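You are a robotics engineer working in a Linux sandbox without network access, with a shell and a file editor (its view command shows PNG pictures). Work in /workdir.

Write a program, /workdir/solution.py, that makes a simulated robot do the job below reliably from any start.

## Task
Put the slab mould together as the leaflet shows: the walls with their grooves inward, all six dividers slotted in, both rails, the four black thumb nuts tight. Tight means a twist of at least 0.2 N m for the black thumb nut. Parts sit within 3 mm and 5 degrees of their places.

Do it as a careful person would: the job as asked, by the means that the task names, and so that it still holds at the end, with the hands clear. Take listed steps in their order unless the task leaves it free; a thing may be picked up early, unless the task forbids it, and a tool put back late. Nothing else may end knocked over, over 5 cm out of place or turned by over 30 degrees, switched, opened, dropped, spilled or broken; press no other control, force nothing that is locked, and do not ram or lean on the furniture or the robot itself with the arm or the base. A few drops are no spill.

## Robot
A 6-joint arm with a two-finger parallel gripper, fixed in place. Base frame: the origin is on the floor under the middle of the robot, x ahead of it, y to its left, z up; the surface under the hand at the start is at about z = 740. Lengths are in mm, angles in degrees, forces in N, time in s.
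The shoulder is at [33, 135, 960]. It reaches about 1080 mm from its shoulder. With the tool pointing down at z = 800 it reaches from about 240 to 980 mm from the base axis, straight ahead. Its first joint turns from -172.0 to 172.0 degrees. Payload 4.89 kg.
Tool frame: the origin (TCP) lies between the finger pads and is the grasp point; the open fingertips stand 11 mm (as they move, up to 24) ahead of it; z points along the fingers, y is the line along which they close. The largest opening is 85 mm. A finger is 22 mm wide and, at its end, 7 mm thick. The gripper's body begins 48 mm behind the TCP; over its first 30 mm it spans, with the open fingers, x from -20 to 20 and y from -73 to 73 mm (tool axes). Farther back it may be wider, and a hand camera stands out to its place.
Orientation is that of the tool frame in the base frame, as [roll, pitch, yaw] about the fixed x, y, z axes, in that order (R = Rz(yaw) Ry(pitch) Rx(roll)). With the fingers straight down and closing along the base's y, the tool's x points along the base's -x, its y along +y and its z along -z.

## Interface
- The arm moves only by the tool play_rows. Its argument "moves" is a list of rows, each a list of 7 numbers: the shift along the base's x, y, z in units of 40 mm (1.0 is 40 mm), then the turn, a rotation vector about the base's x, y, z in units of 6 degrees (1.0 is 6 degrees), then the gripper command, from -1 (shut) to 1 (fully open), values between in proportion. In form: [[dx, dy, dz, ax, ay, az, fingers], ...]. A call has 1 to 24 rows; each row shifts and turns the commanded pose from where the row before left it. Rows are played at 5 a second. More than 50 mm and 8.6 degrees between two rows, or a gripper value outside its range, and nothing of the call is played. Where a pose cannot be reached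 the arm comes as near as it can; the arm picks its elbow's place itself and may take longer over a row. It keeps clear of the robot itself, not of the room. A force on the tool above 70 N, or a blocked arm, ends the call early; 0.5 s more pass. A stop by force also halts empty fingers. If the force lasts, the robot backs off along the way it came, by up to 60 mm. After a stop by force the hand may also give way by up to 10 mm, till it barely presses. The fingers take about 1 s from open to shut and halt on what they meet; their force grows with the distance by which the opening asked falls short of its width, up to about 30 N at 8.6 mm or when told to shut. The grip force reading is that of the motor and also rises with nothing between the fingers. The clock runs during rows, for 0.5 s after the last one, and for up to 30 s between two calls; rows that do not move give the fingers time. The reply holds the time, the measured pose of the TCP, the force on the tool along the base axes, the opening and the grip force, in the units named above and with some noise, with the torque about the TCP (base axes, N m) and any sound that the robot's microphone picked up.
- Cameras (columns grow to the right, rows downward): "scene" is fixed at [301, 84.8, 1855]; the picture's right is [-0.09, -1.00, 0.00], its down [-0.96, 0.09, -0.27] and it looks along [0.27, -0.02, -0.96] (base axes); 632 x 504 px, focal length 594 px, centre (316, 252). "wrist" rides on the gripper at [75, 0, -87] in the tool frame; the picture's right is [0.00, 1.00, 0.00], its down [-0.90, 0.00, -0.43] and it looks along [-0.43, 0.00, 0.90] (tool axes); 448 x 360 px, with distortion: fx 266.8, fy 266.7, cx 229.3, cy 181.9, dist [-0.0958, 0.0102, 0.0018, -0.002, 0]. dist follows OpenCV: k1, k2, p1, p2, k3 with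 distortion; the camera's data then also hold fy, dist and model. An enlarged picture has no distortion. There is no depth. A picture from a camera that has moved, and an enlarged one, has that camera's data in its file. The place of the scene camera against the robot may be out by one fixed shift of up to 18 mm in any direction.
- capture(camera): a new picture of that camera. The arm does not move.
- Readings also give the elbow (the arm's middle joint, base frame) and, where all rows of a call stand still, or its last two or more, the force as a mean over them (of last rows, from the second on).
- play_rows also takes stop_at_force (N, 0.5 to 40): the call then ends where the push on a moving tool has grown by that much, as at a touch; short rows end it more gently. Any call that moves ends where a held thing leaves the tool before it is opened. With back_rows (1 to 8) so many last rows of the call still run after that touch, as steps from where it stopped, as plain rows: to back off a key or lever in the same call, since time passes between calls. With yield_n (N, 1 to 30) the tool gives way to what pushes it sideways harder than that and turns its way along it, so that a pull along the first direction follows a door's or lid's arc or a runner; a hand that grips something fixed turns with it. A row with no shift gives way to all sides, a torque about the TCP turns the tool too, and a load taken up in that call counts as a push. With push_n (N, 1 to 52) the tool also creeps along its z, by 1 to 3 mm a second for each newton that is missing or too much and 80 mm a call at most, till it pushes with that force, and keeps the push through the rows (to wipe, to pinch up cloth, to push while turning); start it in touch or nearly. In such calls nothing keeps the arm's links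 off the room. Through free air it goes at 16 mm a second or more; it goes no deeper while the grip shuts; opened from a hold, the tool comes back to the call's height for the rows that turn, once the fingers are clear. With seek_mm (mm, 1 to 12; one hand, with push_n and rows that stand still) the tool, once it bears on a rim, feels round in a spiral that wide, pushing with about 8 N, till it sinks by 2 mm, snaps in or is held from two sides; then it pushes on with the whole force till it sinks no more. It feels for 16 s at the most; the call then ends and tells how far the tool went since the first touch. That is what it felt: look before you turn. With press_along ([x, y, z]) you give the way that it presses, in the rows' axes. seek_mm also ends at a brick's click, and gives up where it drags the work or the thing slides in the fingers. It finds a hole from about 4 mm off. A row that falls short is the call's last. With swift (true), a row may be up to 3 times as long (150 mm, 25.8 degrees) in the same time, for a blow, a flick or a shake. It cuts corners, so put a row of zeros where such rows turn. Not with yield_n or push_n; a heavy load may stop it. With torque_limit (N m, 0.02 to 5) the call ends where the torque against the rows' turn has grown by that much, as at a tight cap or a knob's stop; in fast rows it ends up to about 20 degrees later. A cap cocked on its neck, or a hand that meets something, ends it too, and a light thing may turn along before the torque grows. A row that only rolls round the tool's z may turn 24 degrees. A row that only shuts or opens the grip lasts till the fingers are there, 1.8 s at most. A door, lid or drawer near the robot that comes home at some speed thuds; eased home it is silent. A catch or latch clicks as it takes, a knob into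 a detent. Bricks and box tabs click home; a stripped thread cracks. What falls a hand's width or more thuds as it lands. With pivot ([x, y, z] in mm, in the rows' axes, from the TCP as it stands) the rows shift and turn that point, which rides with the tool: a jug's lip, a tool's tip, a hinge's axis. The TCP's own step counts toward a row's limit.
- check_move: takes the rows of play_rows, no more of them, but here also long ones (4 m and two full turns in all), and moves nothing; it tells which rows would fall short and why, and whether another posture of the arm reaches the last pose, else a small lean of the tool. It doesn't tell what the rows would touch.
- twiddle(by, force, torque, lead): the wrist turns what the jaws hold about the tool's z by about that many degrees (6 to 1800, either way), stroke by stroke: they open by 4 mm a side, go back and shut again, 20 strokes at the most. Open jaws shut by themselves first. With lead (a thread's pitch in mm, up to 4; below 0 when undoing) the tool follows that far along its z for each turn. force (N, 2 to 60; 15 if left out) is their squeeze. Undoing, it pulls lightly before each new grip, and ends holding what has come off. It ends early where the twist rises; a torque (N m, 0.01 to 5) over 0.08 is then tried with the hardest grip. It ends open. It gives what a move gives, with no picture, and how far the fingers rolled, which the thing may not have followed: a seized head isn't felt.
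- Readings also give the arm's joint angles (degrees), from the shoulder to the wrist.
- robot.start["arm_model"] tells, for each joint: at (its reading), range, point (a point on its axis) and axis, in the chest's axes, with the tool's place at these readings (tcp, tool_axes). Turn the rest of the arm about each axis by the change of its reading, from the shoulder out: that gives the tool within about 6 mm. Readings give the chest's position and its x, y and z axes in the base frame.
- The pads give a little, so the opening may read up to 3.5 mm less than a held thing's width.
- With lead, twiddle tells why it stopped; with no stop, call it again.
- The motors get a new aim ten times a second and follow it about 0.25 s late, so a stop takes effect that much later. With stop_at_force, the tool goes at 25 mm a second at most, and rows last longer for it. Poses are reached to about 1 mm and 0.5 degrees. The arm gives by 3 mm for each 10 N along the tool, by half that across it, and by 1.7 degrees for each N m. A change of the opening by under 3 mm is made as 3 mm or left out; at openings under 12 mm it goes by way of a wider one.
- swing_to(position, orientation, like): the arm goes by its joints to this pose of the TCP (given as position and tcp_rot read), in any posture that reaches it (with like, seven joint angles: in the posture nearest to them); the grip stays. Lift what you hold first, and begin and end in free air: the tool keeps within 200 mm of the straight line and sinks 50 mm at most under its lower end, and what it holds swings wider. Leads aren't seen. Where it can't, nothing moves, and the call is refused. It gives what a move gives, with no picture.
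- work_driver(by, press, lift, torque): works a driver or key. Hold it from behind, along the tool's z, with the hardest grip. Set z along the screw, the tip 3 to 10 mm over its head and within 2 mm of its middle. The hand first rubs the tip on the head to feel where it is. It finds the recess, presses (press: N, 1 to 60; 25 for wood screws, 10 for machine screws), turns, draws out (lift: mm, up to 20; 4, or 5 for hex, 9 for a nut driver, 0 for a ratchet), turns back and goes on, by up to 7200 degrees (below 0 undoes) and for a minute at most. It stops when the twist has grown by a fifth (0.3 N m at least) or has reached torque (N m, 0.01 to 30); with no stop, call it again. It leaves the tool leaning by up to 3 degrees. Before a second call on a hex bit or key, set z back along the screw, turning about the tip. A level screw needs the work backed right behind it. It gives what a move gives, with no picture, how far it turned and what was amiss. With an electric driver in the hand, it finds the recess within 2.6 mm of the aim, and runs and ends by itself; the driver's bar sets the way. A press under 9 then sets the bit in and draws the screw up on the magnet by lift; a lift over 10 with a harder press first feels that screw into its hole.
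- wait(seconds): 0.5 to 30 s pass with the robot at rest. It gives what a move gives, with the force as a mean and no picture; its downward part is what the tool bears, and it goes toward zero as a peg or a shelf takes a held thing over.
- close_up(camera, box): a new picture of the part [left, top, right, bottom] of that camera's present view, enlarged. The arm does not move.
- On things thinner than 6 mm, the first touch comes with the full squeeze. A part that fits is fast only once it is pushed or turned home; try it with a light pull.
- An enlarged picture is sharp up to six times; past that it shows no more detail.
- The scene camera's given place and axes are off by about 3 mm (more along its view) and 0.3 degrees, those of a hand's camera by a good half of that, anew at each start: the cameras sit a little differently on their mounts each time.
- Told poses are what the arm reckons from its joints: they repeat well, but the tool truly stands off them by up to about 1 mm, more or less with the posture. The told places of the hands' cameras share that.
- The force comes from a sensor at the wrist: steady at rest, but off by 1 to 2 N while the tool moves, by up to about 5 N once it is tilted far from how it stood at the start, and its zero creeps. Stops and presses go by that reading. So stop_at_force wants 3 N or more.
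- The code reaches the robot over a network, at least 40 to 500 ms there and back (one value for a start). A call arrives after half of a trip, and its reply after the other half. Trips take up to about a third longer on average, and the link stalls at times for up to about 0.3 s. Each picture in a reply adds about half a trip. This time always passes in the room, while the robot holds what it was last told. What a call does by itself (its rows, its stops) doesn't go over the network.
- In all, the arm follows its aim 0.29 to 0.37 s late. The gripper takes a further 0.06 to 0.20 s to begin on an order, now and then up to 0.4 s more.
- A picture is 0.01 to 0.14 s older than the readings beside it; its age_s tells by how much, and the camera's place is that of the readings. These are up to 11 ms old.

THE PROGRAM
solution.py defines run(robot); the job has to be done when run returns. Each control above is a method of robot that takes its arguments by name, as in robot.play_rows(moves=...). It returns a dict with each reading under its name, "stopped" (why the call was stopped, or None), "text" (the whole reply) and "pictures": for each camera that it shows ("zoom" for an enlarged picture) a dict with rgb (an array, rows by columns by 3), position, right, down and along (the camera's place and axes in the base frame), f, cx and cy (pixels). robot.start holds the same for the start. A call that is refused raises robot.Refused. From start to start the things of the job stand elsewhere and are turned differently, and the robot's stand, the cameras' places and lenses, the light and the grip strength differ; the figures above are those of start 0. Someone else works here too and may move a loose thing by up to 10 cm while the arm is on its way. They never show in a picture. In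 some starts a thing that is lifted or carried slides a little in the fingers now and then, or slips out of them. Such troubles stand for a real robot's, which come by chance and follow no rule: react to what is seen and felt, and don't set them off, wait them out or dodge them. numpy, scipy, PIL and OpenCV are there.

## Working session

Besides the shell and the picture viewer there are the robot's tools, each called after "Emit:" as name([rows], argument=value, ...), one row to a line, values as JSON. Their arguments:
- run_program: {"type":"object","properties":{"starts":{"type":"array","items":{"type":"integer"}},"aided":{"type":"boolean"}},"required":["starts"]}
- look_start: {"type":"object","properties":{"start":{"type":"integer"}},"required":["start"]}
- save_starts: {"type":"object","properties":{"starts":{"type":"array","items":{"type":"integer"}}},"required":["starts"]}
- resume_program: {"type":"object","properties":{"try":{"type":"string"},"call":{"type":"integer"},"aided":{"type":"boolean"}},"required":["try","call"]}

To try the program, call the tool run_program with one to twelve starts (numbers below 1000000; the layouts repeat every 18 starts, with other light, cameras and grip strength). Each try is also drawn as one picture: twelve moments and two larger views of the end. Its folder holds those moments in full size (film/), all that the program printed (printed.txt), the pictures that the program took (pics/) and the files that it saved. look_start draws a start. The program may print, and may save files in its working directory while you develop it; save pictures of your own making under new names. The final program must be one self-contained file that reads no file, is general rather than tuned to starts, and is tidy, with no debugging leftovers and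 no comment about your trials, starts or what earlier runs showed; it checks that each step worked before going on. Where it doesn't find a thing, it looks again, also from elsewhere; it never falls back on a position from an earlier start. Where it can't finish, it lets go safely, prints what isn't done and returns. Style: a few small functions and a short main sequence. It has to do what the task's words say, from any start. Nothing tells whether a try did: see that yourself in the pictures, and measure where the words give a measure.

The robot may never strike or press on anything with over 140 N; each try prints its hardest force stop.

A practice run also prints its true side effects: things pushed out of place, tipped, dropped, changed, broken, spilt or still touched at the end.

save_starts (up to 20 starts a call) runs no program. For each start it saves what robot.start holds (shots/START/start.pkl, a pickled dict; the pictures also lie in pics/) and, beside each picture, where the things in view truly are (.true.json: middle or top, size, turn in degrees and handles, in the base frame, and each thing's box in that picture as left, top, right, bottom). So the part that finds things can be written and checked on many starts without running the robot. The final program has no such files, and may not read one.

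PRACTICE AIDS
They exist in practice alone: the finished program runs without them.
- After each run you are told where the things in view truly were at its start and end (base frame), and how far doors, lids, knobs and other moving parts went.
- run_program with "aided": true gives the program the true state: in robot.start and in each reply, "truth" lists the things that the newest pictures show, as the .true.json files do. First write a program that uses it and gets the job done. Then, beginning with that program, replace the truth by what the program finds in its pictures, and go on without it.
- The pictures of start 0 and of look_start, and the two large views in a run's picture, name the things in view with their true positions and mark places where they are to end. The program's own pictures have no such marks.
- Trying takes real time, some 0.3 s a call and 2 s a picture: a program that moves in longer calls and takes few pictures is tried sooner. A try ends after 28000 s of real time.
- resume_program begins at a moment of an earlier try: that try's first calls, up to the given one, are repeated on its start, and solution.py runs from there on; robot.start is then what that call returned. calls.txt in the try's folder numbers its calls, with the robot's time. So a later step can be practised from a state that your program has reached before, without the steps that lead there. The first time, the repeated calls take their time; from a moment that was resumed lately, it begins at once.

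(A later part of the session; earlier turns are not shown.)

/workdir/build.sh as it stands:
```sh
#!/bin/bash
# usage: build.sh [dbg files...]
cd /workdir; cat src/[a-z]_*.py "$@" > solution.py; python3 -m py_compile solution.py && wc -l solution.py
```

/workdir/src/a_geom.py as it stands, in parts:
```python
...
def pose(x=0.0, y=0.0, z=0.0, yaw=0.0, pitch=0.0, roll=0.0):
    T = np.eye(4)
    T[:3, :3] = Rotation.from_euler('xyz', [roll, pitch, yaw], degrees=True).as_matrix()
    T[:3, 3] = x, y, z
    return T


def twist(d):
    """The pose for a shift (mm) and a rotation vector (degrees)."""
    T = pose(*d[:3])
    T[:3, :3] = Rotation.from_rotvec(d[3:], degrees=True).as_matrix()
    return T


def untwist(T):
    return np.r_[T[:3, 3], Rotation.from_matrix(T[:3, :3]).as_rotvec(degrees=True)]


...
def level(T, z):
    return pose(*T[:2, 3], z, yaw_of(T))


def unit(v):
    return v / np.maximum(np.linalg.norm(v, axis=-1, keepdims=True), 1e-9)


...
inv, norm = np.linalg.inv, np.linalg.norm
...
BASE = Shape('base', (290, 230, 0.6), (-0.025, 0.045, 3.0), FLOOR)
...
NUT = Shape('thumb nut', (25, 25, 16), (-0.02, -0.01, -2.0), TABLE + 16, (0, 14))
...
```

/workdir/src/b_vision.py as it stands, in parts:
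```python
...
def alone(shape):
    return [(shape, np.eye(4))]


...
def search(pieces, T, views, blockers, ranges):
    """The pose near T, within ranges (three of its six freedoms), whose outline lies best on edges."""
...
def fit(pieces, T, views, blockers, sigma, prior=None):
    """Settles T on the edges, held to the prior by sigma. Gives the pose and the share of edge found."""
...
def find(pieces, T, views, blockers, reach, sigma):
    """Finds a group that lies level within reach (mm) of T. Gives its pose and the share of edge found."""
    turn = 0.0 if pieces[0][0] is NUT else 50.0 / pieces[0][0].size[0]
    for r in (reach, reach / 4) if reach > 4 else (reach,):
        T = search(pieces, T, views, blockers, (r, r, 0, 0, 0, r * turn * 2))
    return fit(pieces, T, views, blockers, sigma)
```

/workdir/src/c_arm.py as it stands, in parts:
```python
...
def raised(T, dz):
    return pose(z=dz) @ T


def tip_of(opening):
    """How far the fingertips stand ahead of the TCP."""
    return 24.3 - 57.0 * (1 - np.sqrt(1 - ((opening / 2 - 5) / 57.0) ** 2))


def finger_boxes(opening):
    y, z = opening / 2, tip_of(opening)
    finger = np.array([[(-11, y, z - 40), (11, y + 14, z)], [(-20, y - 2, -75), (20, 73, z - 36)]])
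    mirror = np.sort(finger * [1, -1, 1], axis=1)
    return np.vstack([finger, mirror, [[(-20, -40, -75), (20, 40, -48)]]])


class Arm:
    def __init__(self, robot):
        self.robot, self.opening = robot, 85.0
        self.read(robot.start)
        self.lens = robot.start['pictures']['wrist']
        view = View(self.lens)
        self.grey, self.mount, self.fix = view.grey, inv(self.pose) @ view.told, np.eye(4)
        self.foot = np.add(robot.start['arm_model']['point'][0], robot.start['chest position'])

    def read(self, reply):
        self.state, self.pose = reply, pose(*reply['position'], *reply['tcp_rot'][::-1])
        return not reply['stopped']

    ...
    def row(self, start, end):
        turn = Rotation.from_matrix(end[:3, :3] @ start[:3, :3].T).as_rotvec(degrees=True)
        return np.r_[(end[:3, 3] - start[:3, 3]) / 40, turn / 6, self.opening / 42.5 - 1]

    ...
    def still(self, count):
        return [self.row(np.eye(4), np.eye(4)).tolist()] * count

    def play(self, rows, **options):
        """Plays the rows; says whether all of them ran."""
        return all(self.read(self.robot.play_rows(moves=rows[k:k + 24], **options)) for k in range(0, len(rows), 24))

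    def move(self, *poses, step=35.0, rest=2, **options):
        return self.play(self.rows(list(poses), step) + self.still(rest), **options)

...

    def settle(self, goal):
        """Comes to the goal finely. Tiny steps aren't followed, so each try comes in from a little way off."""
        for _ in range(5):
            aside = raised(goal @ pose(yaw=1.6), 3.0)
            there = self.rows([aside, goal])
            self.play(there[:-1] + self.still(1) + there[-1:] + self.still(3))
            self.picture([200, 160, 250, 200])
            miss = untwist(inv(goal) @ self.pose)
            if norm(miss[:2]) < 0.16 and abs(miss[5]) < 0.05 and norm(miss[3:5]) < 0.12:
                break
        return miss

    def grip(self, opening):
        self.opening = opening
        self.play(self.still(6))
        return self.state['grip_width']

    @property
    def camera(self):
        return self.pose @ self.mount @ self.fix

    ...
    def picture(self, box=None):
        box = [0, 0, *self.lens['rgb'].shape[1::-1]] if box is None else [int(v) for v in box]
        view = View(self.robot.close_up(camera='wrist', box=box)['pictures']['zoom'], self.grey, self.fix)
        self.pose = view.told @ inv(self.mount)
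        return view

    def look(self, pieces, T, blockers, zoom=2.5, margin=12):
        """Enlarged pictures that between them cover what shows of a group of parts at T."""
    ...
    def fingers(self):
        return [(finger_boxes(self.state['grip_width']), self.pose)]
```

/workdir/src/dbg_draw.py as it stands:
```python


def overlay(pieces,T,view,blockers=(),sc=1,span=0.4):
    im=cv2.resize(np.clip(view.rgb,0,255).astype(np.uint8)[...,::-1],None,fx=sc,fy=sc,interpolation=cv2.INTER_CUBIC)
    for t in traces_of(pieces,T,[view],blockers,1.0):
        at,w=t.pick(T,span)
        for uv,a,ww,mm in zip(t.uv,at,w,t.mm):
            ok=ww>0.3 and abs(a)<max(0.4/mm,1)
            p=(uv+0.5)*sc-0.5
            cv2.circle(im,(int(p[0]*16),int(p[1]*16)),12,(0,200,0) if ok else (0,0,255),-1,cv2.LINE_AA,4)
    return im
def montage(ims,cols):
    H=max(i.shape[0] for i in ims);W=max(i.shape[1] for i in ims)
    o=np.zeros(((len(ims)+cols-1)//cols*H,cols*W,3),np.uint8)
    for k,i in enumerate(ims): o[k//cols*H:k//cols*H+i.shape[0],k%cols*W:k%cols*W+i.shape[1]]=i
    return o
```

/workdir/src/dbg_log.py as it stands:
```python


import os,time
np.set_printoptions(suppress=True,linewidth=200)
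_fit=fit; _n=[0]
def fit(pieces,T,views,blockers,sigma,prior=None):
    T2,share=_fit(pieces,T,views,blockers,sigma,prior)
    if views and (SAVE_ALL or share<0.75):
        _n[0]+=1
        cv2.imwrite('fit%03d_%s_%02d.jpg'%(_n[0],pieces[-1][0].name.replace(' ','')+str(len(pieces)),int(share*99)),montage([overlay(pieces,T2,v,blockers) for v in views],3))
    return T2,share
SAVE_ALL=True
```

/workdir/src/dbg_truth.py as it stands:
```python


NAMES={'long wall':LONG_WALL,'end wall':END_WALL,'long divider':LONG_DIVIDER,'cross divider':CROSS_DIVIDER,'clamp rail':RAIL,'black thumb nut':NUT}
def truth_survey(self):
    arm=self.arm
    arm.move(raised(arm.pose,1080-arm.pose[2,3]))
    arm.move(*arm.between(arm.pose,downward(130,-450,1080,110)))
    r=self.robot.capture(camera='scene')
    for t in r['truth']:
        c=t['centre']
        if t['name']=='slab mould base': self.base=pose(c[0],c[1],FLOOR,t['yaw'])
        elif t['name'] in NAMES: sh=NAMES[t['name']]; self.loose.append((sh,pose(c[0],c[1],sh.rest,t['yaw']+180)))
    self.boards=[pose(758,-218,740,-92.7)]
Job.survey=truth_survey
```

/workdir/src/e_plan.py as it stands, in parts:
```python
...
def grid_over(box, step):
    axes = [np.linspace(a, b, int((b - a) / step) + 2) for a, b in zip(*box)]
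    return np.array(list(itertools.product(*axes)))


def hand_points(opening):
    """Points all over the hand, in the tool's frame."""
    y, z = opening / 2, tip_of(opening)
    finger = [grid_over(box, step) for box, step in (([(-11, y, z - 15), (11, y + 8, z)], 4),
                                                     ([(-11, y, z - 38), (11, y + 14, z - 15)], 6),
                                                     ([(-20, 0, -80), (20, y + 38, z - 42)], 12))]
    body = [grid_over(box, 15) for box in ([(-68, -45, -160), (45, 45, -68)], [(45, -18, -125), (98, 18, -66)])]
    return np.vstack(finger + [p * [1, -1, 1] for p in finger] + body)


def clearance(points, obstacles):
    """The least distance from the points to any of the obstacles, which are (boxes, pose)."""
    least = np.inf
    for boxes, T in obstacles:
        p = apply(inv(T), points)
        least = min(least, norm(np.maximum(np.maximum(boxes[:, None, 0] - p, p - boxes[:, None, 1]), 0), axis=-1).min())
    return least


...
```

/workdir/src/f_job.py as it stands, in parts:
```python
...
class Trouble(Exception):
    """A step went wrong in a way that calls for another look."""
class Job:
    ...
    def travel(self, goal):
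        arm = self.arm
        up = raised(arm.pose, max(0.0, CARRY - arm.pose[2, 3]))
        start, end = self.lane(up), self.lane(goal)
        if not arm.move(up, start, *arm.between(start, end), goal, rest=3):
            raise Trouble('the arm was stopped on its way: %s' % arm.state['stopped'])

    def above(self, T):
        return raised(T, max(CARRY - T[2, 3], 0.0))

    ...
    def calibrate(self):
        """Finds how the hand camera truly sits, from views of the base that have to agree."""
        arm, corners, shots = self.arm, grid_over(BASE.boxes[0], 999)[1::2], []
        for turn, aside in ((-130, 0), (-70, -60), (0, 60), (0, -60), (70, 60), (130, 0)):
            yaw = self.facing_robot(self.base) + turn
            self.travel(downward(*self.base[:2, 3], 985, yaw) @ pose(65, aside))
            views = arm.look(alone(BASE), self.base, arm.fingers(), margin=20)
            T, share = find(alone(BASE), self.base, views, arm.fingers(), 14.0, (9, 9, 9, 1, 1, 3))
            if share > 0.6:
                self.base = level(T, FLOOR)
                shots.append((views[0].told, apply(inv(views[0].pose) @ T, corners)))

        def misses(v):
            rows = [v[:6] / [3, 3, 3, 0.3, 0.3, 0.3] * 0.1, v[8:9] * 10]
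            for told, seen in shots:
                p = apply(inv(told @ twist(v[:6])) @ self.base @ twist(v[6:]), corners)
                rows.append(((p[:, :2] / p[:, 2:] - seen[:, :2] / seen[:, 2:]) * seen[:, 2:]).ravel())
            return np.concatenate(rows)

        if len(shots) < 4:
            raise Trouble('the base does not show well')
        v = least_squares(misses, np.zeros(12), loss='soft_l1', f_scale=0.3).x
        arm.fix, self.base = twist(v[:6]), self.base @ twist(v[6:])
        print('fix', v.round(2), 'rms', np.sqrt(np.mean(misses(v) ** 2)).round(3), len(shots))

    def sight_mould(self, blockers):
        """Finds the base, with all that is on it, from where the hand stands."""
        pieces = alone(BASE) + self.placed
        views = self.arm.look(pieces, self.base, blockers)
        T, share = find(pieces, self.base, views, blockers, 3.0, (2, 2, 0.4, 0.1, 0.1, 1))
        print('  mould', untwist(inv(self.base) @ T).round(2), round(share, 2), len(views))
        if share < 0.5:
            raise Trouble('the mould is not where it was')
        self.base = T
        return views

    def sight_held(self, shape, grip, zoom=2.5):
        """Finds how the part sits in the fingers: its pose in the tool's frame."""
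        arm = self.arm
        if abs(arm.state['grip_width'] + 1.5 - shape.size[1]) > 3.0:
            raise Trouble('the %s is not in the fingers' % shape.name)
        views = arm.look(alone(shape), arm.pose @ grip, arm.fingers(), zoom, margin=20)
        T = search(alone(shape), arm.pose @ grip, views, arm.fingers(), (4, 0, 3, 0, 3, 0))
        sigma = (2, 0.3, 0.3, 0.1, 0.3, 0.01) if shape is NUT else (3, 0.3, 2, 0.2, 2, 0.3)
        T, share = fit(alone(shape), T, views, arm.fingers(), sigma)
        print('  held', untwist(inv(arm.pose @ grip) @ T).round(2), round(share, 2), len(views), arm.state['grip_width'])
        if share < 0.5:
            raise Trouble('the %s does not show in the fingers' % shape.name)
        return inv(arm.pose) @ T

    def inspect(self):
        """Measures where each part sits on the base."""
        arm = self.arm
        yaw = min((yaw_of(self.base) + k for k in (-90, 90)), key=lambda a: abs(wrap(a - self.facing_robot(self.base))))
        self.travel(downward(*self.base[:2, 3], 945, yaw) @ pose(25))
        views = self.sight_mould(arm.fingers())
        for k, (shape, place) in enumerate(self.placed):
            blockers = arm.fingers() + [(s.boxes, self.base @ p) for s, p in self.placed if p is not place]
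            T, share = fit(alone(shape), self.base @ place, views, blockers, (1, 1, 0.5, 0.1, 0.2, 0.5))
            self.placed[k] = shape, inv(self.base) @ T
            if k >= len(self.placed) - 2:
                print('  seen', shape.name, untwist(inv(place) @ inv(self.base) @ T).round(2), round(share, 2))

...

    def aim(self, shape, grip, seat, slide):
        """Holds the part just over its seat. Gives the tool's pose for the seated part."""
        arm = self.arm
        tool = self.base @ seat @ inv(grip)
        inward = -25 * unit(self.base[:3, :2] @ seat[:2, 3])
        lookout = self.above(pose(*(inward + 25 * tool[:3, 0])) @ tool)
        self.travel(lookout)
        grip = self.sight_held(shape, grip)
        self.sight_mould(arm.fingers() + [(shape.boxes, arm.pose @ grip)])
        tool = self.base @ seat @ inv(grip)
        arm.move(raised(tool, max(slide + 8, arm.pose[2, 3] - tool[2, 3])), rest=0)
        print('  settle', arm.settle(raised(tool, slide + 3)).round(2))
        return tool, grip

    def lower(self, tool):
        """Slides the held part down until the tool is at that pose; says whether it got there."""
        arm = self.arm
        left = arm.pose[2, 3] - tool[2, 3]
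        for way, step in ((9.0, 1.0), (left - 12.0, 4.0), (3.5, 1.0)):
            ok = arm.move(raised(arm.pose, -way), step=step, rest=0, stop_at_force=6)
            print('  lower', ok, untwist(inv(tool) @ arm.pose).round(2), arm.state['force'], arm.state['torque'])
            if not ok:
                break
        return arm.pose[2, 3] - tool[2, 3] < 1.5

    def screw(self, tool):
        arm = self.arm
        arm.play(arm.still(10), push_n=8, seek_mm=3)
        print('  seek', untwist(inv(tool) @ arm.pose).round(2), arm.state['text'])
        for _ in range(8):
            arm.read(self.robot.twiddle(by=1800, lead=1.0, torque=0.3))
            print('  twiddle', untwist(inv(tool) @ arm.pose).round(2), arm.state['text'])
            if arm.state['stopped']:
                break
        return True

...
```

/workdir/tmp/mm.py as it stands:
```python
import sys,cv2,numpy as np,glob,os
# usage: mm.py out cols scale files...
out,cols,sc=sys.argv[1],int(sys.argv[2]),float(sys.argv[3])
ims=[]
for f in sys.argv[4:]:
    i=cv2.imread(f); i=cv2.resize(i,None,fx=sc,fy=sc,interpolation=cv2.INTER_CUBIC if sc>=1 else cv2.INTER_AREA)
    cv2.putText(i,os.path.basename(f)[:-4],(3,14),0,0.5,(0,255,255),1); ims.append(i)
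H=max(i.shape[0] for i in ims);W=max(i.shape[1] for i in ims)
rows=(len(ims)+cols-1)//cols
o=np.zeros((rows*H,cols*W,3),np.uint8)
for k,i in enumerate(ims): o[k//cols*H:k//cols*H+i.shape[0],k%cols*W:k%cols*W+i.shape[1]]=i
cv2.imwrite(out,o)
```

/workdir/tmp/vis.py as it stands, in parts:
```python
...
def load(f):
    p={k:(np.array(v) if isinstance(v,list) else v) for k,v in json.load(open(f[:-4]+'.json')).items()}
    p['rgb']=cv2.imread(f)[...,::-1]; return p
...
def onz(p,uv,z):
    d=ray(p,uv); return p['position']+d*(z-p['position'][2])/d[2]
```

View /workdir/tmp/m0.png

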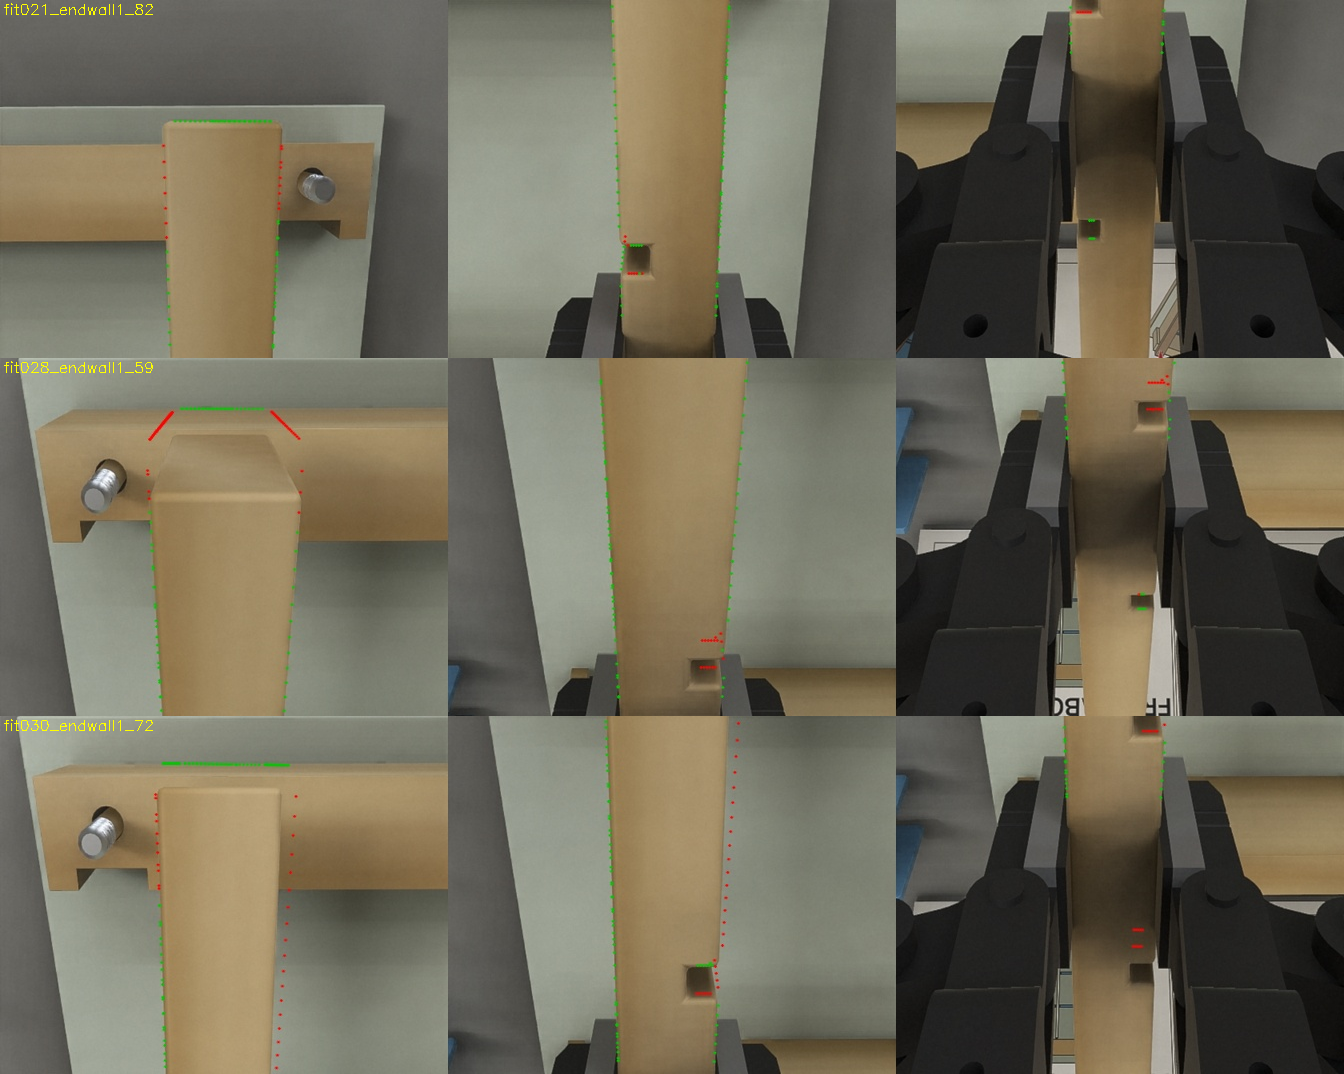

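```bash
cd /workdir/runs/010_start4; python3 ../../tmp/mm.py ../../tmp/m0.png 1 0.9 fit022*.jpg fit023*.jpg
```

```text
(no output)
```

View /workdir/tmp/m0.png

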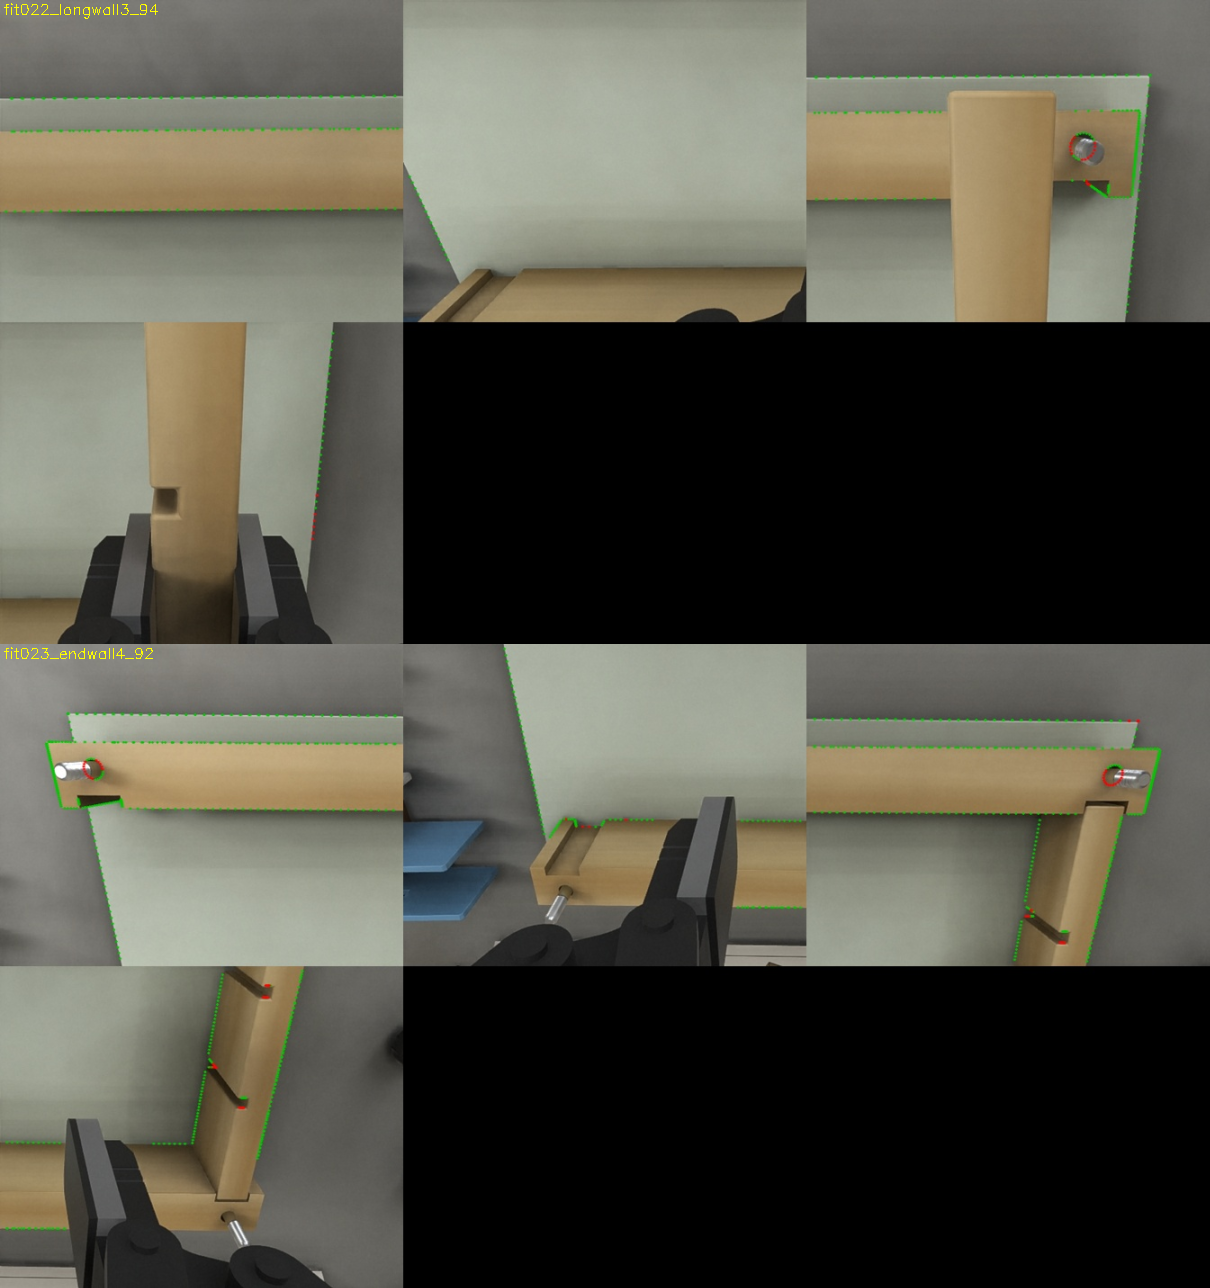

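```bash
cd /workdir; python3 - <<'E'
s=open('src/c_arm.py').read()
a=s.index("def finger_boxes"); b=s.index("class Arm")
s=s[:a]+'''def hand_boxes(opening):
    """The fingers and the hand's body as boxes in the tool's frame; the last one is the camera."""
    y, z = opening / 2, tip_of(opening)
    finger = np.array([[(-11, y, z - 15), (11, y + 8, z)], [(-12, y, z - 40), (12, y + 14, z - 15)],
                       [(-20, y - 2, z - 52), (20, y + 30, z - 34)], [(-20, y - 2, -80), (20, 73, z - 48)]])
    body = [[(-20, -40, -80), (20, 40, -48)], [(-68, -45, -160), (45, 45, -68)], [(45, -18, -125), (98, 18, -66)]]
    return np.vstack([finger, np.sort(finger * [1, -1, 1], axis=1), body])


'''+s[b:]
s=s.replace("return [(finger_boxes(self.state['grip_width']), self.pose)]","return [(hand_boxes(self.state['grip_width'])[:-2], self.pose)]")
s=s.replace("self.robot, self.opening = robot, 85.0","self.robot, self.opening, self.bias = robot, 85.0, np.zeros(3)")
s=s.replace("pose(*reply['position'], *reply['tcp_rot'][::-1])","pose(*(reply['position'] + self.bias), *reply['tcp_rot'][::-1])")
a=s.index("    def settle"); b=s.index("    def grip(")
s=s[:a]+'''    def settle(self, goal):
        """Comes to the goal finely. Tiny steps aren't followed, so an axis that is off swings out and back."""
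        for k in range(9):
            self.picture([200, 160, 250, 200])
            miss = self.row(self.pose, goal)[:6]
            off = abs(miss * [40, 40, 40, 6, 6, 6]) > (0.24, 0.24, 0.8, 0.2, 0.2, 0.08)
            if not off.any() or k == 8:
                return miss * [40, 40, 40, 6, 6, 6], k
            swing, fingers = off * [0.07, 0.07, 0.07, 0.2, 0.2, 0.25], self.still(1)[0][6]
            out = swing + off * miss * (0.6 if k else 1.0)
            self.play([[*out, fingers], *self.still(1), [*-swing, fingers], *self.still(2)])

    def agree(self, pairs):
        """Makes readings and pictures tell the same tool pose, from pairs (pose read, camera's told pose)."""
        A = np.vstack([np.hstack([T[:3, :3], np.eye(3)[:, :2]]) for T, _ in pairs])
        v = np.linalg.lstsq(A, np.concatenate([(told - T)[:3, 3] for T, told in pairs]), rcond=None)[0]
        self.mount[:3, :3] = Rotation.from_matrix([(inv(T) @ told)[:3, :3] for T, told in pairs]).mean().as_matrix()
        self.mount[:3, 3], self.bias = v[:3], self.bias + [*v[3:], 0]

'''+s[b:]
open('src/c_arm.py','w').write(s)

s=open('src/e_plan.py').read()
a=s.index("def hand_points"); b=s.index("def clearance")
s=s[:a]+'''def hand_points(opening):
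    return np.vstack([grid_over(box, 4 if box[1, 2] > 0 else 12) for box in hand_boxes(opening)])


'''+s[b:]
open('src/e_plan.py','w').write(s)

s=open('src/f_job.py').read()
s=s.replace("arm, corners, shots = self.arm, grid_over(BASE.boxes[0], 999)[1::2], []","arm, corners, shots, pairs = self.arm, grid_over(BASE.boxes[0], 999)[1::2], [], []")
s=s.replace('''            views = arm.look(alone(BASE), self.base, arm.fingers(), margin=20)
''','''            read = arm.pose
            views = arm.look(alone(BASE), self.base, arm.fingers(), margin=20)
            pairs.append((read, views[0].told))
''')
s=s.replace('''        arm.fix, self.base = twist(v[:6]), self.base @ twist(v[6:])
        print('fix', v.round(2), 'rms', np.sqrt(np.mean(misses(v) ** 2)).round(3), len(shots))
''','''        print('fix', v.round(2), 'rms', np.sqrt(np.mean(misses(v) ** 2)).round(3), len(shots))
        arm.fix, self.base = twist(v[:6]), self.base @ twist(v[6:])
        self.plane = self.base
        arm.agree(pairs)
        print('mount', arm.mount[:3, 3], arm.bias)
''')
s=s.replace('''        T, share = find(pieces, self.base, views, blockers, 3.0, (2, 2, 0.4, 0.1, 0.1, 1))
''','''        T = self.plane @ level(inv(self.plane) @ self.base, 0)
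        T, share = find(pieces, T, views, blockers, 3.0, (2, 2, 0.04, 0.01, 0.01, 1))
''')
a=s.index("    def sight_held"); b=s.index("    def inspect")
s=s[:a]+'''    def sight_held(self, shape, grip, wide=True):
        """Finds how the part sits in the fingers: its pose in the tool's frame."""
        arm = self.arm
        if abs(arm.state['grip_width'] + 1.0 - shape.size[1]) > 3.0:
            raise Trouble('the %s is not in the fingers' % shape.name)
        views = arm.look(alone(shape), arm.pose @ grip, arm.fingers(), margin=25)
        sigma = (2, 0.3, 2, 0.1, 0.3, 0.01) if shape is NUT else (3, 0.3, 3, 0.05, 3, 0.3)
        best = fit(alone(shape), arm.pose @ grip, views, arm.fingers(), sigma)
        if wide or best[1] < 0.75:
            T = arm.pose @ grip @ pose(z=-5)
            for r in (10.0, 3.0):
                T = search(alone(shape), T, views, arm.fingers(), (r, 0, r, 0, 0 if shape is NUT else r, 0))
            best = max(best, fit(alone(shape), T, views, arm.fingers(), sigma), key=lambda found: found[1])
        T, share = best
        print('  held', untwist(inv(arm.pose @ grip) @ T).round(2), round(share, 2), len(views), arm.state['grip_width'], arm.state['clock'])
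        if share < 0.5:
            raise Trouble('the %s does not show in the fingers' % shape.name)
        return inv(arm.pose) @ T

'''+s[b:]
a=s.index("    def aim"); b=s.index("    def screw")
s=s[:a]+'''    def aim(self, shape, grip, seat, slide):
        """Holds the part just over its seat. Gives the tool's pose for the seated part."""
        arm = self.arm
        tool = self.base @ seat @ inv(grip)
        inward = -unit(self.base[:3, :2] @ seat[:2, 3])
        self.travel(self.above(pose(*(35 * inward - 30 * tool[:3, 0])) @ tool))
        grip = self.sight_held(shape, grip)
        arm.move(self.above(pose(*(25 * inward + 25 * tool[:3, 0])) @ tool), rest=3)
        self.sight_mould(arm.fingers() + [(shape.boxes, arm.pose @ grip)])
        tool = self.base @ seat @ inv(grip)
        arm.move(raised(tool, max(slide + 8, arm.pose[2, 3] - tool[2, 3])), rest=0)
        arm.move(raised(tool, slide + 4), step=5.0, stop_at_force=5)
        print('  settle', arm.settle(raised(tool, slide + 4)))
        self.sight_held(shape, grip, False)
        return tool, grip

    def lower(self, tool):
        """Slides the held part down until the tool is at that pose; says whether it got there."""
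        arm = self.arm
        left = arm.pose[2, 3] - tool[2, 3]
        for way, step in ((10.0, 1.0), (left - 9.0, 3.0)):
            ok = arm.move(raised(arm.pose, -way), step=step, rest=0, stop_at_force=6)
            print('  lower', ok, untwist(arm.pose @ pose(*-inv(tool[:3,:3])@tool[:3,3]*0) @ inv(tool))[3:].round(2), (arm.pose - tool)[:3, 3].round(2), arm.state['force'], arm.state['torque'])
            if not ok:
                break
        return arm.pose[2, 3] - tool[2, 3] < 0.5 * left

'''+s[b:]
s=s.replace("fit(alone(shape), self.base @ place, views, blockers, (1, 1, 0.5, 0.1, 0.2, 0.5))","fit(alone(shape), self.base @ place, views, blockers, (0.5, 0.5, 0.04, 0.03, 0.02, 0.3))")
open('src/f_job.py','w').write(s)
E
cat >> src/dbg_truth.py <<'E'
_ts=truth_survey
def ts2(self):
    _ts(self)
    if sum(s is NUT for s,_ in self.loose)<4: self.loose.append((NUT,pose(715,36,NUT.rest)))
Job.survey=ts2
E
python3 - <<'E'
import sys; sys.path.insert(0,'/workdir/tmp')
from vis import *
p=load('/workdir/shots/4/pics/000_scene.png')
for uv in ((209,210),(200,163),(165,199),(227,248)): print(onz(p,uv,756))
E
```

```text
[684.7100997   42.25320131 756.        ]
[800.61705596  64.85068941 756.        ]
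[714.20611377 141.29149434 756.        ]
[594.07877759   1.26188368 756.        ]
```

```bash
cd /workdir; sed -i 's/pose(715,36,NUT.rest)/pose(701,41,NUT.rest)/' src/dbg_truth.py; sed -i 's/untwist(arm.pose @ pose(\*-inv(tool\[:3,:3\])@tool\[:3,3\]\*0) @ inv(tool))/untwist(arm.pose @ inv(tool))/' src/f_job.py; ./build.sh src/dbg_draw.py src/dbg_truth.py src/dbg_log.py
```

```text
832 solution.py
```

Emit:
run_program(starts=[4], aided=true)

```text
start 4: the program crashed; ended at 732 s after 507 calls; force stops 0; side effects: none; picture: runs/014_start4/film.png
truly, at the start (base frame, mm): slab mould base middle [578.0, -226.0, 784.0], turned -92.0 degrees; long wall middle [345.0, -136.0, 762.0], turned 62.0 degrees; end wall middle [435.0, -542.0, 762.0], turned -122.0 degrees; long divider middle [661.0, -527.0, 769.0], turned -91.0 degrees; clamp rail middle [587.0, 142.0, 756.0], turned -94.0 degrees; long wall middle [391.0, 137.0, 762.0], turned 170.0 degrees; end wall middle [851.0, -522.0, 762.0], turned 138.0 degrees; long divider middle [695.0, -528.0, 769.0], turned -91.0 degrees; clamp rail middle [641.0, 138.0, 756.0], turned -94.0 degrees; cross divider middle [525.0, -526.0, 769.0], turned -91.0 degrees; cross divider middle [559.0, -526.0, 769.0], turned -91.0 degrees; cross divider middle [593.0, -527.0, 769.0], turned -91.0 degrees; cross divider middle [627.0, -527.0, 769.0], turned -91.0 degrees; black thumb nut middle [732.0, 139.0, 748.0], turned -111.0 degrees; black thumb nut middle [820.0, 63.0, 748.0], turned -93.0 degrees; black thumb nut middle [608.0, 1.0, 748.0], turned -11.0 degrees
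truly, at the end (base frame, mm): slab mould base middle [578.0, -226.0, 784.0], turned -92.0 degrees; long wall middle [487.0, -223.0, 782.0], turned 88.0 degrees; end wall middle [584.0, -110.0, 782.0], turned -2.0 degrees; long divider middle [552.0, -226.0, 782.0], turned -92.0 degrees; clamp rail middle [582.0, -111.0, 809.0], turned 177.0 degrees; long wall middle [669.0, -231.0, 782.0], turned -92.0 degrees; end wall middle [574.0, -343.0, 782.0], turned 178.0 degrees; long divider middle [606.0, -228.0, 782.0], turned -92.0 degrees; clamp rail middle [573.0, -343.0, 809.0], turned 178.0 degrees; cross divider middle [577.0, -293.0, 782.0], turned -1.0 degrees; cross divider middle [580.0, -205.0, 782.0], turned -2.0 degrees; cross divider middle [578.0, -249.0, 782.0], turned -2.0 degrees; cross divider middle [582.0, -162.0, 782.0], turned -2.0 degrees; black thumb nut middle [732.0, 139.0, 748.0], turned -111.0 degrees; black thumb nut middle [608.0, 1.0, 748.0], turned -11.0 degrees; rail rest middle [614.0, 140.0, 746.0], turned -94.0 degrees
] 1.0
  seen cross divider [-0.06  0.04 -0.    0.    0.    0.08] 1.0
rail 0 609.4
  grip (180, 10, 0, 0, np.float64(8.0), True)
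  loose [-0.02 -1.53 -0.15 -0.   -0.   -0.25] 0.99 2
  grip (180, 10, 0, 0, np.float64(8.0), True)
  closed 20.1 [0.6, -0.6, 0.4] 27.2
  held [-0.8  -0.18 -0.49  0.   -0.23  0.17] 1.0 2 20.1 631.7
  mould [ 0.2  -0.18  0.13 -0.01 -0.   -0.03] 0.89 4
  settle (array([ 0.15614953, -0.19994864, -0.42502093,  0.05366958,  0.06543084,  0.13421812]), 8)
  held [-0.01 -0.02  0.35  0.   -0.15 -0.05] 0.97 2 20.1 658.9
  lower True [-0.09  0.05 -0.15] [-0.68  0.19 17.86] [0.0, -0.4, -0.5] [0.07, 0.02, 0.0]
  lower True [-0.09  0.05 -0.15] [-0.68  0.09 -0.34] [0.4, -0.5, 1.3] [0.07, -0.18, 0.01]
  mould [-0.32  0.32 -0.04  0.    0.    0.03] 0.88 4
  seen cross divider [ 0.06 -0.04 -0.    0.   -0.    0.07] 1.0
  seen rail [-0.61  0.17 -0.   -0.    0.   -0.35] 0.86
rail 1 672.4
  grip (180, 10, 0, 0, np.float64(8.0), True)
  loose [-0.04 -1.5  -0.27 -0.   -0.02 -0.26] 0.96 2
  grip (180, 10, 0, 0, np.float64(8.0), True)
  closed 20.1 [-0.1, -0.4, 0.4] 27.2
  held [-0.73 -0.23  0.3  -0.    0.14 -0.02] 0.99 2 20.1 695.7
  mould [-0.14 -0.31  0.24 -0.    0.01 -0.01] 0.88 4
  settle (array([ 0.1707464 ,  0.22840377,  0.58706826, -0.13573254,  0.05290408, -0.00887906]), 3)
  held [-0.16  0.05  0.46 -0.   -0.66  0.08] 0.97 2 20.1 711.5
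  lower True [0.1  0.01 0.05] [-0.26 -0.47 16.89] [-0.2, -0.4, 0.2] [0.07, -0.01, -0.02]
  lower True [-0.    0.01  0.04] [ 0.04 -0.47  0.79] [-1.1, 0.3, 4.3] [0.06, -0.16, -0.02]
  mould [ 0.05  0.02 -0.14  0.01 -0.01  0.02] 0.89 4
  seen rail [ 0.02  0.07 -0.   -0.   -0.    0.01] 0.85
  seen rail [ 0.15 -0.32 -0.    0.    0.    0.11] 0.84
thumb nut 0 724.2
  grip (0, 0, 0, 0, np.float64(8.0), True)
  loose [-1.5   0.16 -0.   -0.   -0.    0.  ] 0.58 1
Traceback (most recent call last):
  File "solution.py", line 785, in run
    job.fit_part(shape, seats[k:], mate, slide)
    ~~~~~~~~~~~~^^^^^^^^^^^^^^^^^^^^^^^^^^^^^^^
  File "solution.py", line 761, in fit_part
    grip, handy = self.pick(index, seats[:1])
                  ~~~~~~~~~^^^^^^^^^^^^^^^^^^
  File "solution.py", line 686, in pick
    raise Trouble('the %s is not where it was' % shape.name)
<run_path>.Trouble: the thumb nut is not where it was
```

```bash
cd /workdir; grep -v "grip (" runs/014_start4/printed.txt | sed 's/  */ /g' | cut -c1-170 | head -120
```

```text
fix [-1.17 -0.95 -3.76 0.07 0.11 -0.18 2.84 1.38 -0. 0.18 0.09 0.17] rms 0.13 6
mount [ 75.08208987 0.05437752 -87.64900408] [0.89952652 0.02055214 0. ]
long wall 0 38.1
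 loose [-0.93 0.44 -0.45 -0.01 0.07 -0.42] 0.95 3
 closed 23.9 [-0.2, -0.2, 0.2] 27.0
 held [-0.13 -0.13 0.45 0. 0.14 0.08] 0.84 2 23.9 65.3
 mould [ 0.16 -0.34 -0.02 -0. -0. 0.04] 1.0 4
 settle (array([ 0.08742335, -0.21731286, 0.28695593, -0.0135055 , 0.12571451, -0.03536696]), 5)
 held [ 0.05 0.03 0.5 0. -0.15 0.04] 0.85 2 23.9 84.3
 lower True [-0.05 -0.02 0.08] [-0.13 -0.47 62.72] [-0.1, 0.0, -1.8] [0.05, -0.04, 0.0]
 lower False [-0.05 -0.02 0.08] [0.07 0.03 0.52] [-0.3, -0.2, 0.2] [-0.1, -0.02, -0.04]
 mould [-0.07 0.56 0.08 -0.01 0. 0.05] 0.97 4
 seen long wall [-0.02 0.03 0.09 -0. 0. -0. ] 0.95
long wall 1 102.9
 loose [ 1.25 -0.26 0. 0.01 -0.04 -0.02] 0.95 3
 closed 23.9 [-0.6, 0.0, -0.1] 26.8
 held [ 0.15 -0.1 0.19 -0.01 0.14 0.17] 0.99 2 23.9 125.8
 mould [ 0.06 -0.4 -0.05 0.01 0. -0.11] 0.87 4
 settle (array([ 0.17567695, 0.53192288, -0.01815369, -0.07410774, 0.09769632, -0.05128631]), 8)
 held [ 0.02 0.01 -0.08 -0.01 0.04 -0.02] 0.99 2 23.9 151.3
 lower True [0.07 0.07 0.02] [ 0.31 -0.48 62.76] [-0.1, -0.2, -1.9] [-0.03, -0.02, 0.01]
 lower True [0.07 0.07 0.12] [ 0.21 -0.08 0.26] [0.1, 0.5, 1.7] [-0.1, 0.03, 0.03]
 mould [ 0.07 0.25 0.07 -0.01 -0. 0.1 ] 0.96 4
 seen long wall [-0.01 0.01 0.06 -0. 0. 0. ] 0.94
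 seen long wall [-0.08 -0.37 0.01 0. 0. -0.01] 1.0
end wall 0 169.6
 loose [ 1.02 -0.12 -0.13 -0. 0.01 -0.47] 0.94 2
 closed 16.1 [0.1, -0.2, 0.0] 27.2
 held [-0.65 0.25 -1.2 -0. -0.85 0.14] 0.91 2 16.1 194.7
 mould [ 0.05 0.02 -0.08 0. -0. -0.04] 0.96 4
 settle (array([ 0.10626158, -0.00257284, -0.21458959, 0.14339968, -0.00026699, -0.05224715]), 5)
 held [ 0.11 -0.05 -0.08 -0. -0.17 0.02] 0.85 2 16.1 214.7
 lower True [-0.19 0.14 0.06] [-0.08 -0.12 39.5 ] [0.3, -0.2, -0.9] [0.03, 0.02, 0.0]
 lower True [-0.18 0.43 0.06] [ 0.12 0.18 -0.2 ] [0.2, 0.3, 2.3] [0.01, 0.19, -0.02]
 mould [-0.24 0. 0.14 0. -0. 0.05] 0.91 4
 seen long wall [-0.4 -0.38 0. 0. 0. -0.17] 1.0
 seen end wall [-0.73 -0.33 0. 0. 0. 0.02] 0.89
end wall 1 229.5
 loose [ 0.6 -0.01 0.41 0.16 -0.15 -0.35] 0.97 2
 closed 16.1 [0.6, -0.7, -0.3] 26.5
 held [ 0.26 0.06 -1.17 -0.05 -0.03 0.16] 0.81 3 16.1 252.3
 mould [ 0.41 0.16 -0.07 0. 0. 0.01] 0.78 4
 settle (array([-0.16292089, -0.01746884, 0.20155384, -0.12785435, -0.12395637, 0.02959671]), 7)
 held [ 0.02 -0.25 -0.04 -0. 0.04 -0.09] 0.85 3 16.1 277.5
 lower True [0.06 0.25 0.03] [-0.15 -0.31 38.29] [1.1, -0.6, -1.3] [0.09, 0.12, 0.0]
 lower True [ 0.08 0.55 -0.07] [-0.15 -0.21 1.19] [1.7, -0.1, 2.8] [0.12, 0.36, 0.01]
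 mould [-0.43 -0.23 0.08 -0.01 -0. -0.02] 0.75 4
 seen end wall [-0.08 -0.02 0. 0. 0. -0.04] 0.91
 seen end wall [ 0.58 -0.68 0. -0.01 -0. -0.1 ] 0.96
long divider 0 292.6
 loose [ 0.04 -0.32 -0.6 0.19 -0.06 0.44] 0.95 3
 closed 4.0 [-0.1, -0.3, -0.3] 23.0
 held [ -0.34 0.13 -10.13 -0.01 -5.87 0.14] 0.95 2 4.0 314.4
 mould [ 0.1 -0.3 -0.15 0.01 -0.01 0. ] 0.95 4
 settle (array([ 0.05952521, -0.00675473, 0.01587809, 0.12981487, 0.06671813, -0.04447917]), 0)
 held [-0.03 0. 1.64 -0.01 -0.09 -0. ] 0.95 2 4.0 322.5
 lower True [-0.22 -0.01 0.06] [-0.06 -0.33 38.84] [0.0, -0.7, -0.8] [0.11, 0.0, 0.0]
 lower False [-0.52 0. 0.06] [0.24 0.17 9.14] [0.0, 2.2, 0.1] [0.03, -0.01, -0.01]
 mould [ 0.55 0.41 0.17 -0.01 0.01 -0.01] 0.76 4
 seen end wall [ 0.06 -0.03 -0. -0.01 -0. 0.09] 0.96
 seen long divider [-0.62 -0.47 -0.01 -0.02 -0. 0.02] 0.77
long divider 1 338.2
 loose [ 0.57 -0.26 -0.64 0.06 -0.05 0.48] 0.95 3
 closed 4.0 [0.3, -0.5, -0.4] 23.9
 held [-0.11 0.14 -0.19 -0. 0.65 0.14] 0.94 2 4.0 360.6
 mould [ 0.12 -0.51 -0.26 0. -0.01 0.11] 0.81 4
 settle (array([ 0.072879 , 0.19149622, 0.69414699, -0.13949413, -0.12831354, -0.02440141]), 5)
 held [-0.27 -0.01 0.77 -0. -0.59 -0. ] 0.94 2 4.0 380.8
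 lower True [0.07 0.17 0.02] [ 0.17 -0.69 38.78] [0.2, -0.7, -0.4] [0.11, 0.04, -0.01]
 lower True [-0.33 0.19 0.02] [ 0.47 -0.79 0.78] [-0.2, -0.6, 0.9] [-0.13, -0.02, -0.01]
 mould [-0.09 0.5 0.22 -0.01 0.01 -0.1 ] 0.77 4
 seen long divider [-0.26 -0. -0.01 -0.01 0. 0. ] 0.71
 seen long divider [-0.32 -0.73 -0.01 -0.01 0. 0.14] 0.85
cross divider 0 397.2
 loose [-0.07 -0.11 -0.62 -0.01 -0.08 0.46] 1.0 2
 closed 4.0 [0.2, -0.5, 0.3] 23.4
 held [ 0.51 0.23 0.62 0. -0.62 0.11] 1.0 2 4.0 419.5
 mould [ 0.17 0.02 -0.05 0.01 0.01 0.01] 0.87 6
 settle (array([-0.22838141, -0.19083144, 0.71872093, 0.10248172, 0.0042883 , -0.04895642]), 1)
 held [ 0.01 -0. -0.42 -0. -0.04 -0.02] 1.0 2 4.0 431.7
 lower True [-0.1 -0.1 0.07] [-0.75 0.03 39.87] [-3.1, -0.6, 2.1] [0.13, -0.08, -0.01]
 lower True [-0.09 0.2 0.07] [-0.65 0.43 0.27] [-0.7, -0.7, 0.1] [0.11, 0.08, -0.02]
 mould [-0.28 0.02 -0.11 0. -0. -0. ] 0.82 4
 seen long divider [ 0.22 0.01 -0.01 -0.01 0. -0.03] 0.8
 seen cross divider [-0.01 -0.69 0. 0. 0. 0.01] 1.0
cross divider 1 445.7
 loose [ 0.72 -0.13 -0.14 0.01 -0.03 0.53] 1.0 2
 closed 4.0 [0.1, -0.4, 0.0] 23.4
 held [-0.52 0.23 0.01 -0. -0.15 0.1 ] 1.0 2 4.0 467.6
 mould [ 0.3 -0.12 0.2 -0. 0. 0. ] 0.9 6
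 settle (array([ 0.00473933, 0.10521846, -0.49708695, 0.08702417, 0.04839918, 0.06785711]), 5)
 held [ 0.13 0.01 -0.53 0. 0.03 -0.02] 1.0 2 4.0 488.8
 lower True [-0.09 0.13 -0.09] [-0.53 0.08 39.45] [-1.2, -0.7, -0.8] [0.11, 0.09, -0.02]
 lower True [-0.08 0.23 -0.09] [-0.43 -0.02 0.35] [-0.1, -0.3, 3.5] [0.11, 0.16, 0.0]
 mould [-0.27 0.09 -0.07 -0. -0. -0.01] 0.88 4
 seen cross divider [-0.01 -0. 0. 0.01 0. 0.02] 0.99
 seen cross divider [-0.21 0.1 0. -0.01 0. -0.13] 0.97
cross divider 2 502.8
 loose [ 0.44 -0.08 -0.41 0.26 -0.07 0.52] 1.0 2
 closed 4.0 [0.2, -0.4, -0.2] 22.7
 held [ 0.26 0.24 0.37 -0. -0.48 0.11] 1.0 2 4.0 526.0
 mould [ 0.22 -0.17 -0.04 -0.01 0. 0.01] 0.9 6
 settle (array([-0.20167232, -0.19890731, -0.32719662, 0.00737568, 0.03994473, -0.05173904]), 4)
 held [-0.01 -0. -0.85 0. -0.08 -0.03] 1.0 2 4.0 545.1
 lower True [0.01 0.25 0.03] [-0.61 -0.26 39.06] [-2.8, -0.5, 0.1] [0.09, 0.07, -0.02]
 lower True [-0.08 0.56 0.03] [-0.41 -0.46 0.46] [-0.4, -0.1, 4.4] [0.12, 0.27, -0.05]
 mould [-0.12 0.19 -0.15 0.01 -0. 0.01] 0.88 4
 seen cross divider [-0.13 -0.07 0. -0. -0. 0.07] 0.96
 seen cross divider [-0.18 0.11 -0. -0. 0. -0.09] 0.98
cross divider 3 559.7
 loose [ 0.28 0.4 -0.58 -0.03 -0.1 0.49] 0.95 2
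 closed 4.0 [-0.1, -0.5, 0.0] 22.9
 held [-0.79 0.24 0.41 -0. -0.16 0.09] 1.0 2 4.0 582.1
 mould [ 0.01 -0.15 0.18 0. 0.01 0.01] 0.9 6
 settle (array([ 0.15335894, 0.18775585, -0.07063694, 0.02654495, -0.09329538, -0.00497986]), 1)
 held [ 0.03 -0.01 -0.15 0. -0.01 -0.01] 1.0 2 4.0 594.7
 lower True [-0.09 0.24 0.02] [-0.4 -0.08 39.09] [-0.1, -0.5, -0.2] [0.09, 0.03, 0.0]
 lower False [-0.09 0.24 0.02] [-0.4 -0.28 0.19] [0.2, -0.5, 0.3] [0.08, 0.04, 0.0]
 mould [ 0.14 0.05 -0.16 0.01 -0. -0.01] 0.9 4
 seen cross divider [-0.15 -0.02 -0. -0. 0. 0.05] 1.0
```

```bash
cd /workdir/runs/014_start4; ls fit*thumb* ; tail -12 calls.txt; python3 ../../tmp/mm.py ../../tmp/m0.png 1 0.9 $(ls fit*thumb*) $(ls fit*rail13* | tail -1)
```

```text
fit158_thumbnut1_57.jpg
496 712.5 s close_up
497 715.5 s play_rows
498 717.6 s play_rows
499 719.9 s play_rows
500 721.2 s play_rows
501 724.2 s play_rows
502 724.6 s close_up
503 725.0 s close_up
504 725.3 s close_up
505 725.7 s close_up
506 731.9 s play_rows
507 732.1 s close_up
```

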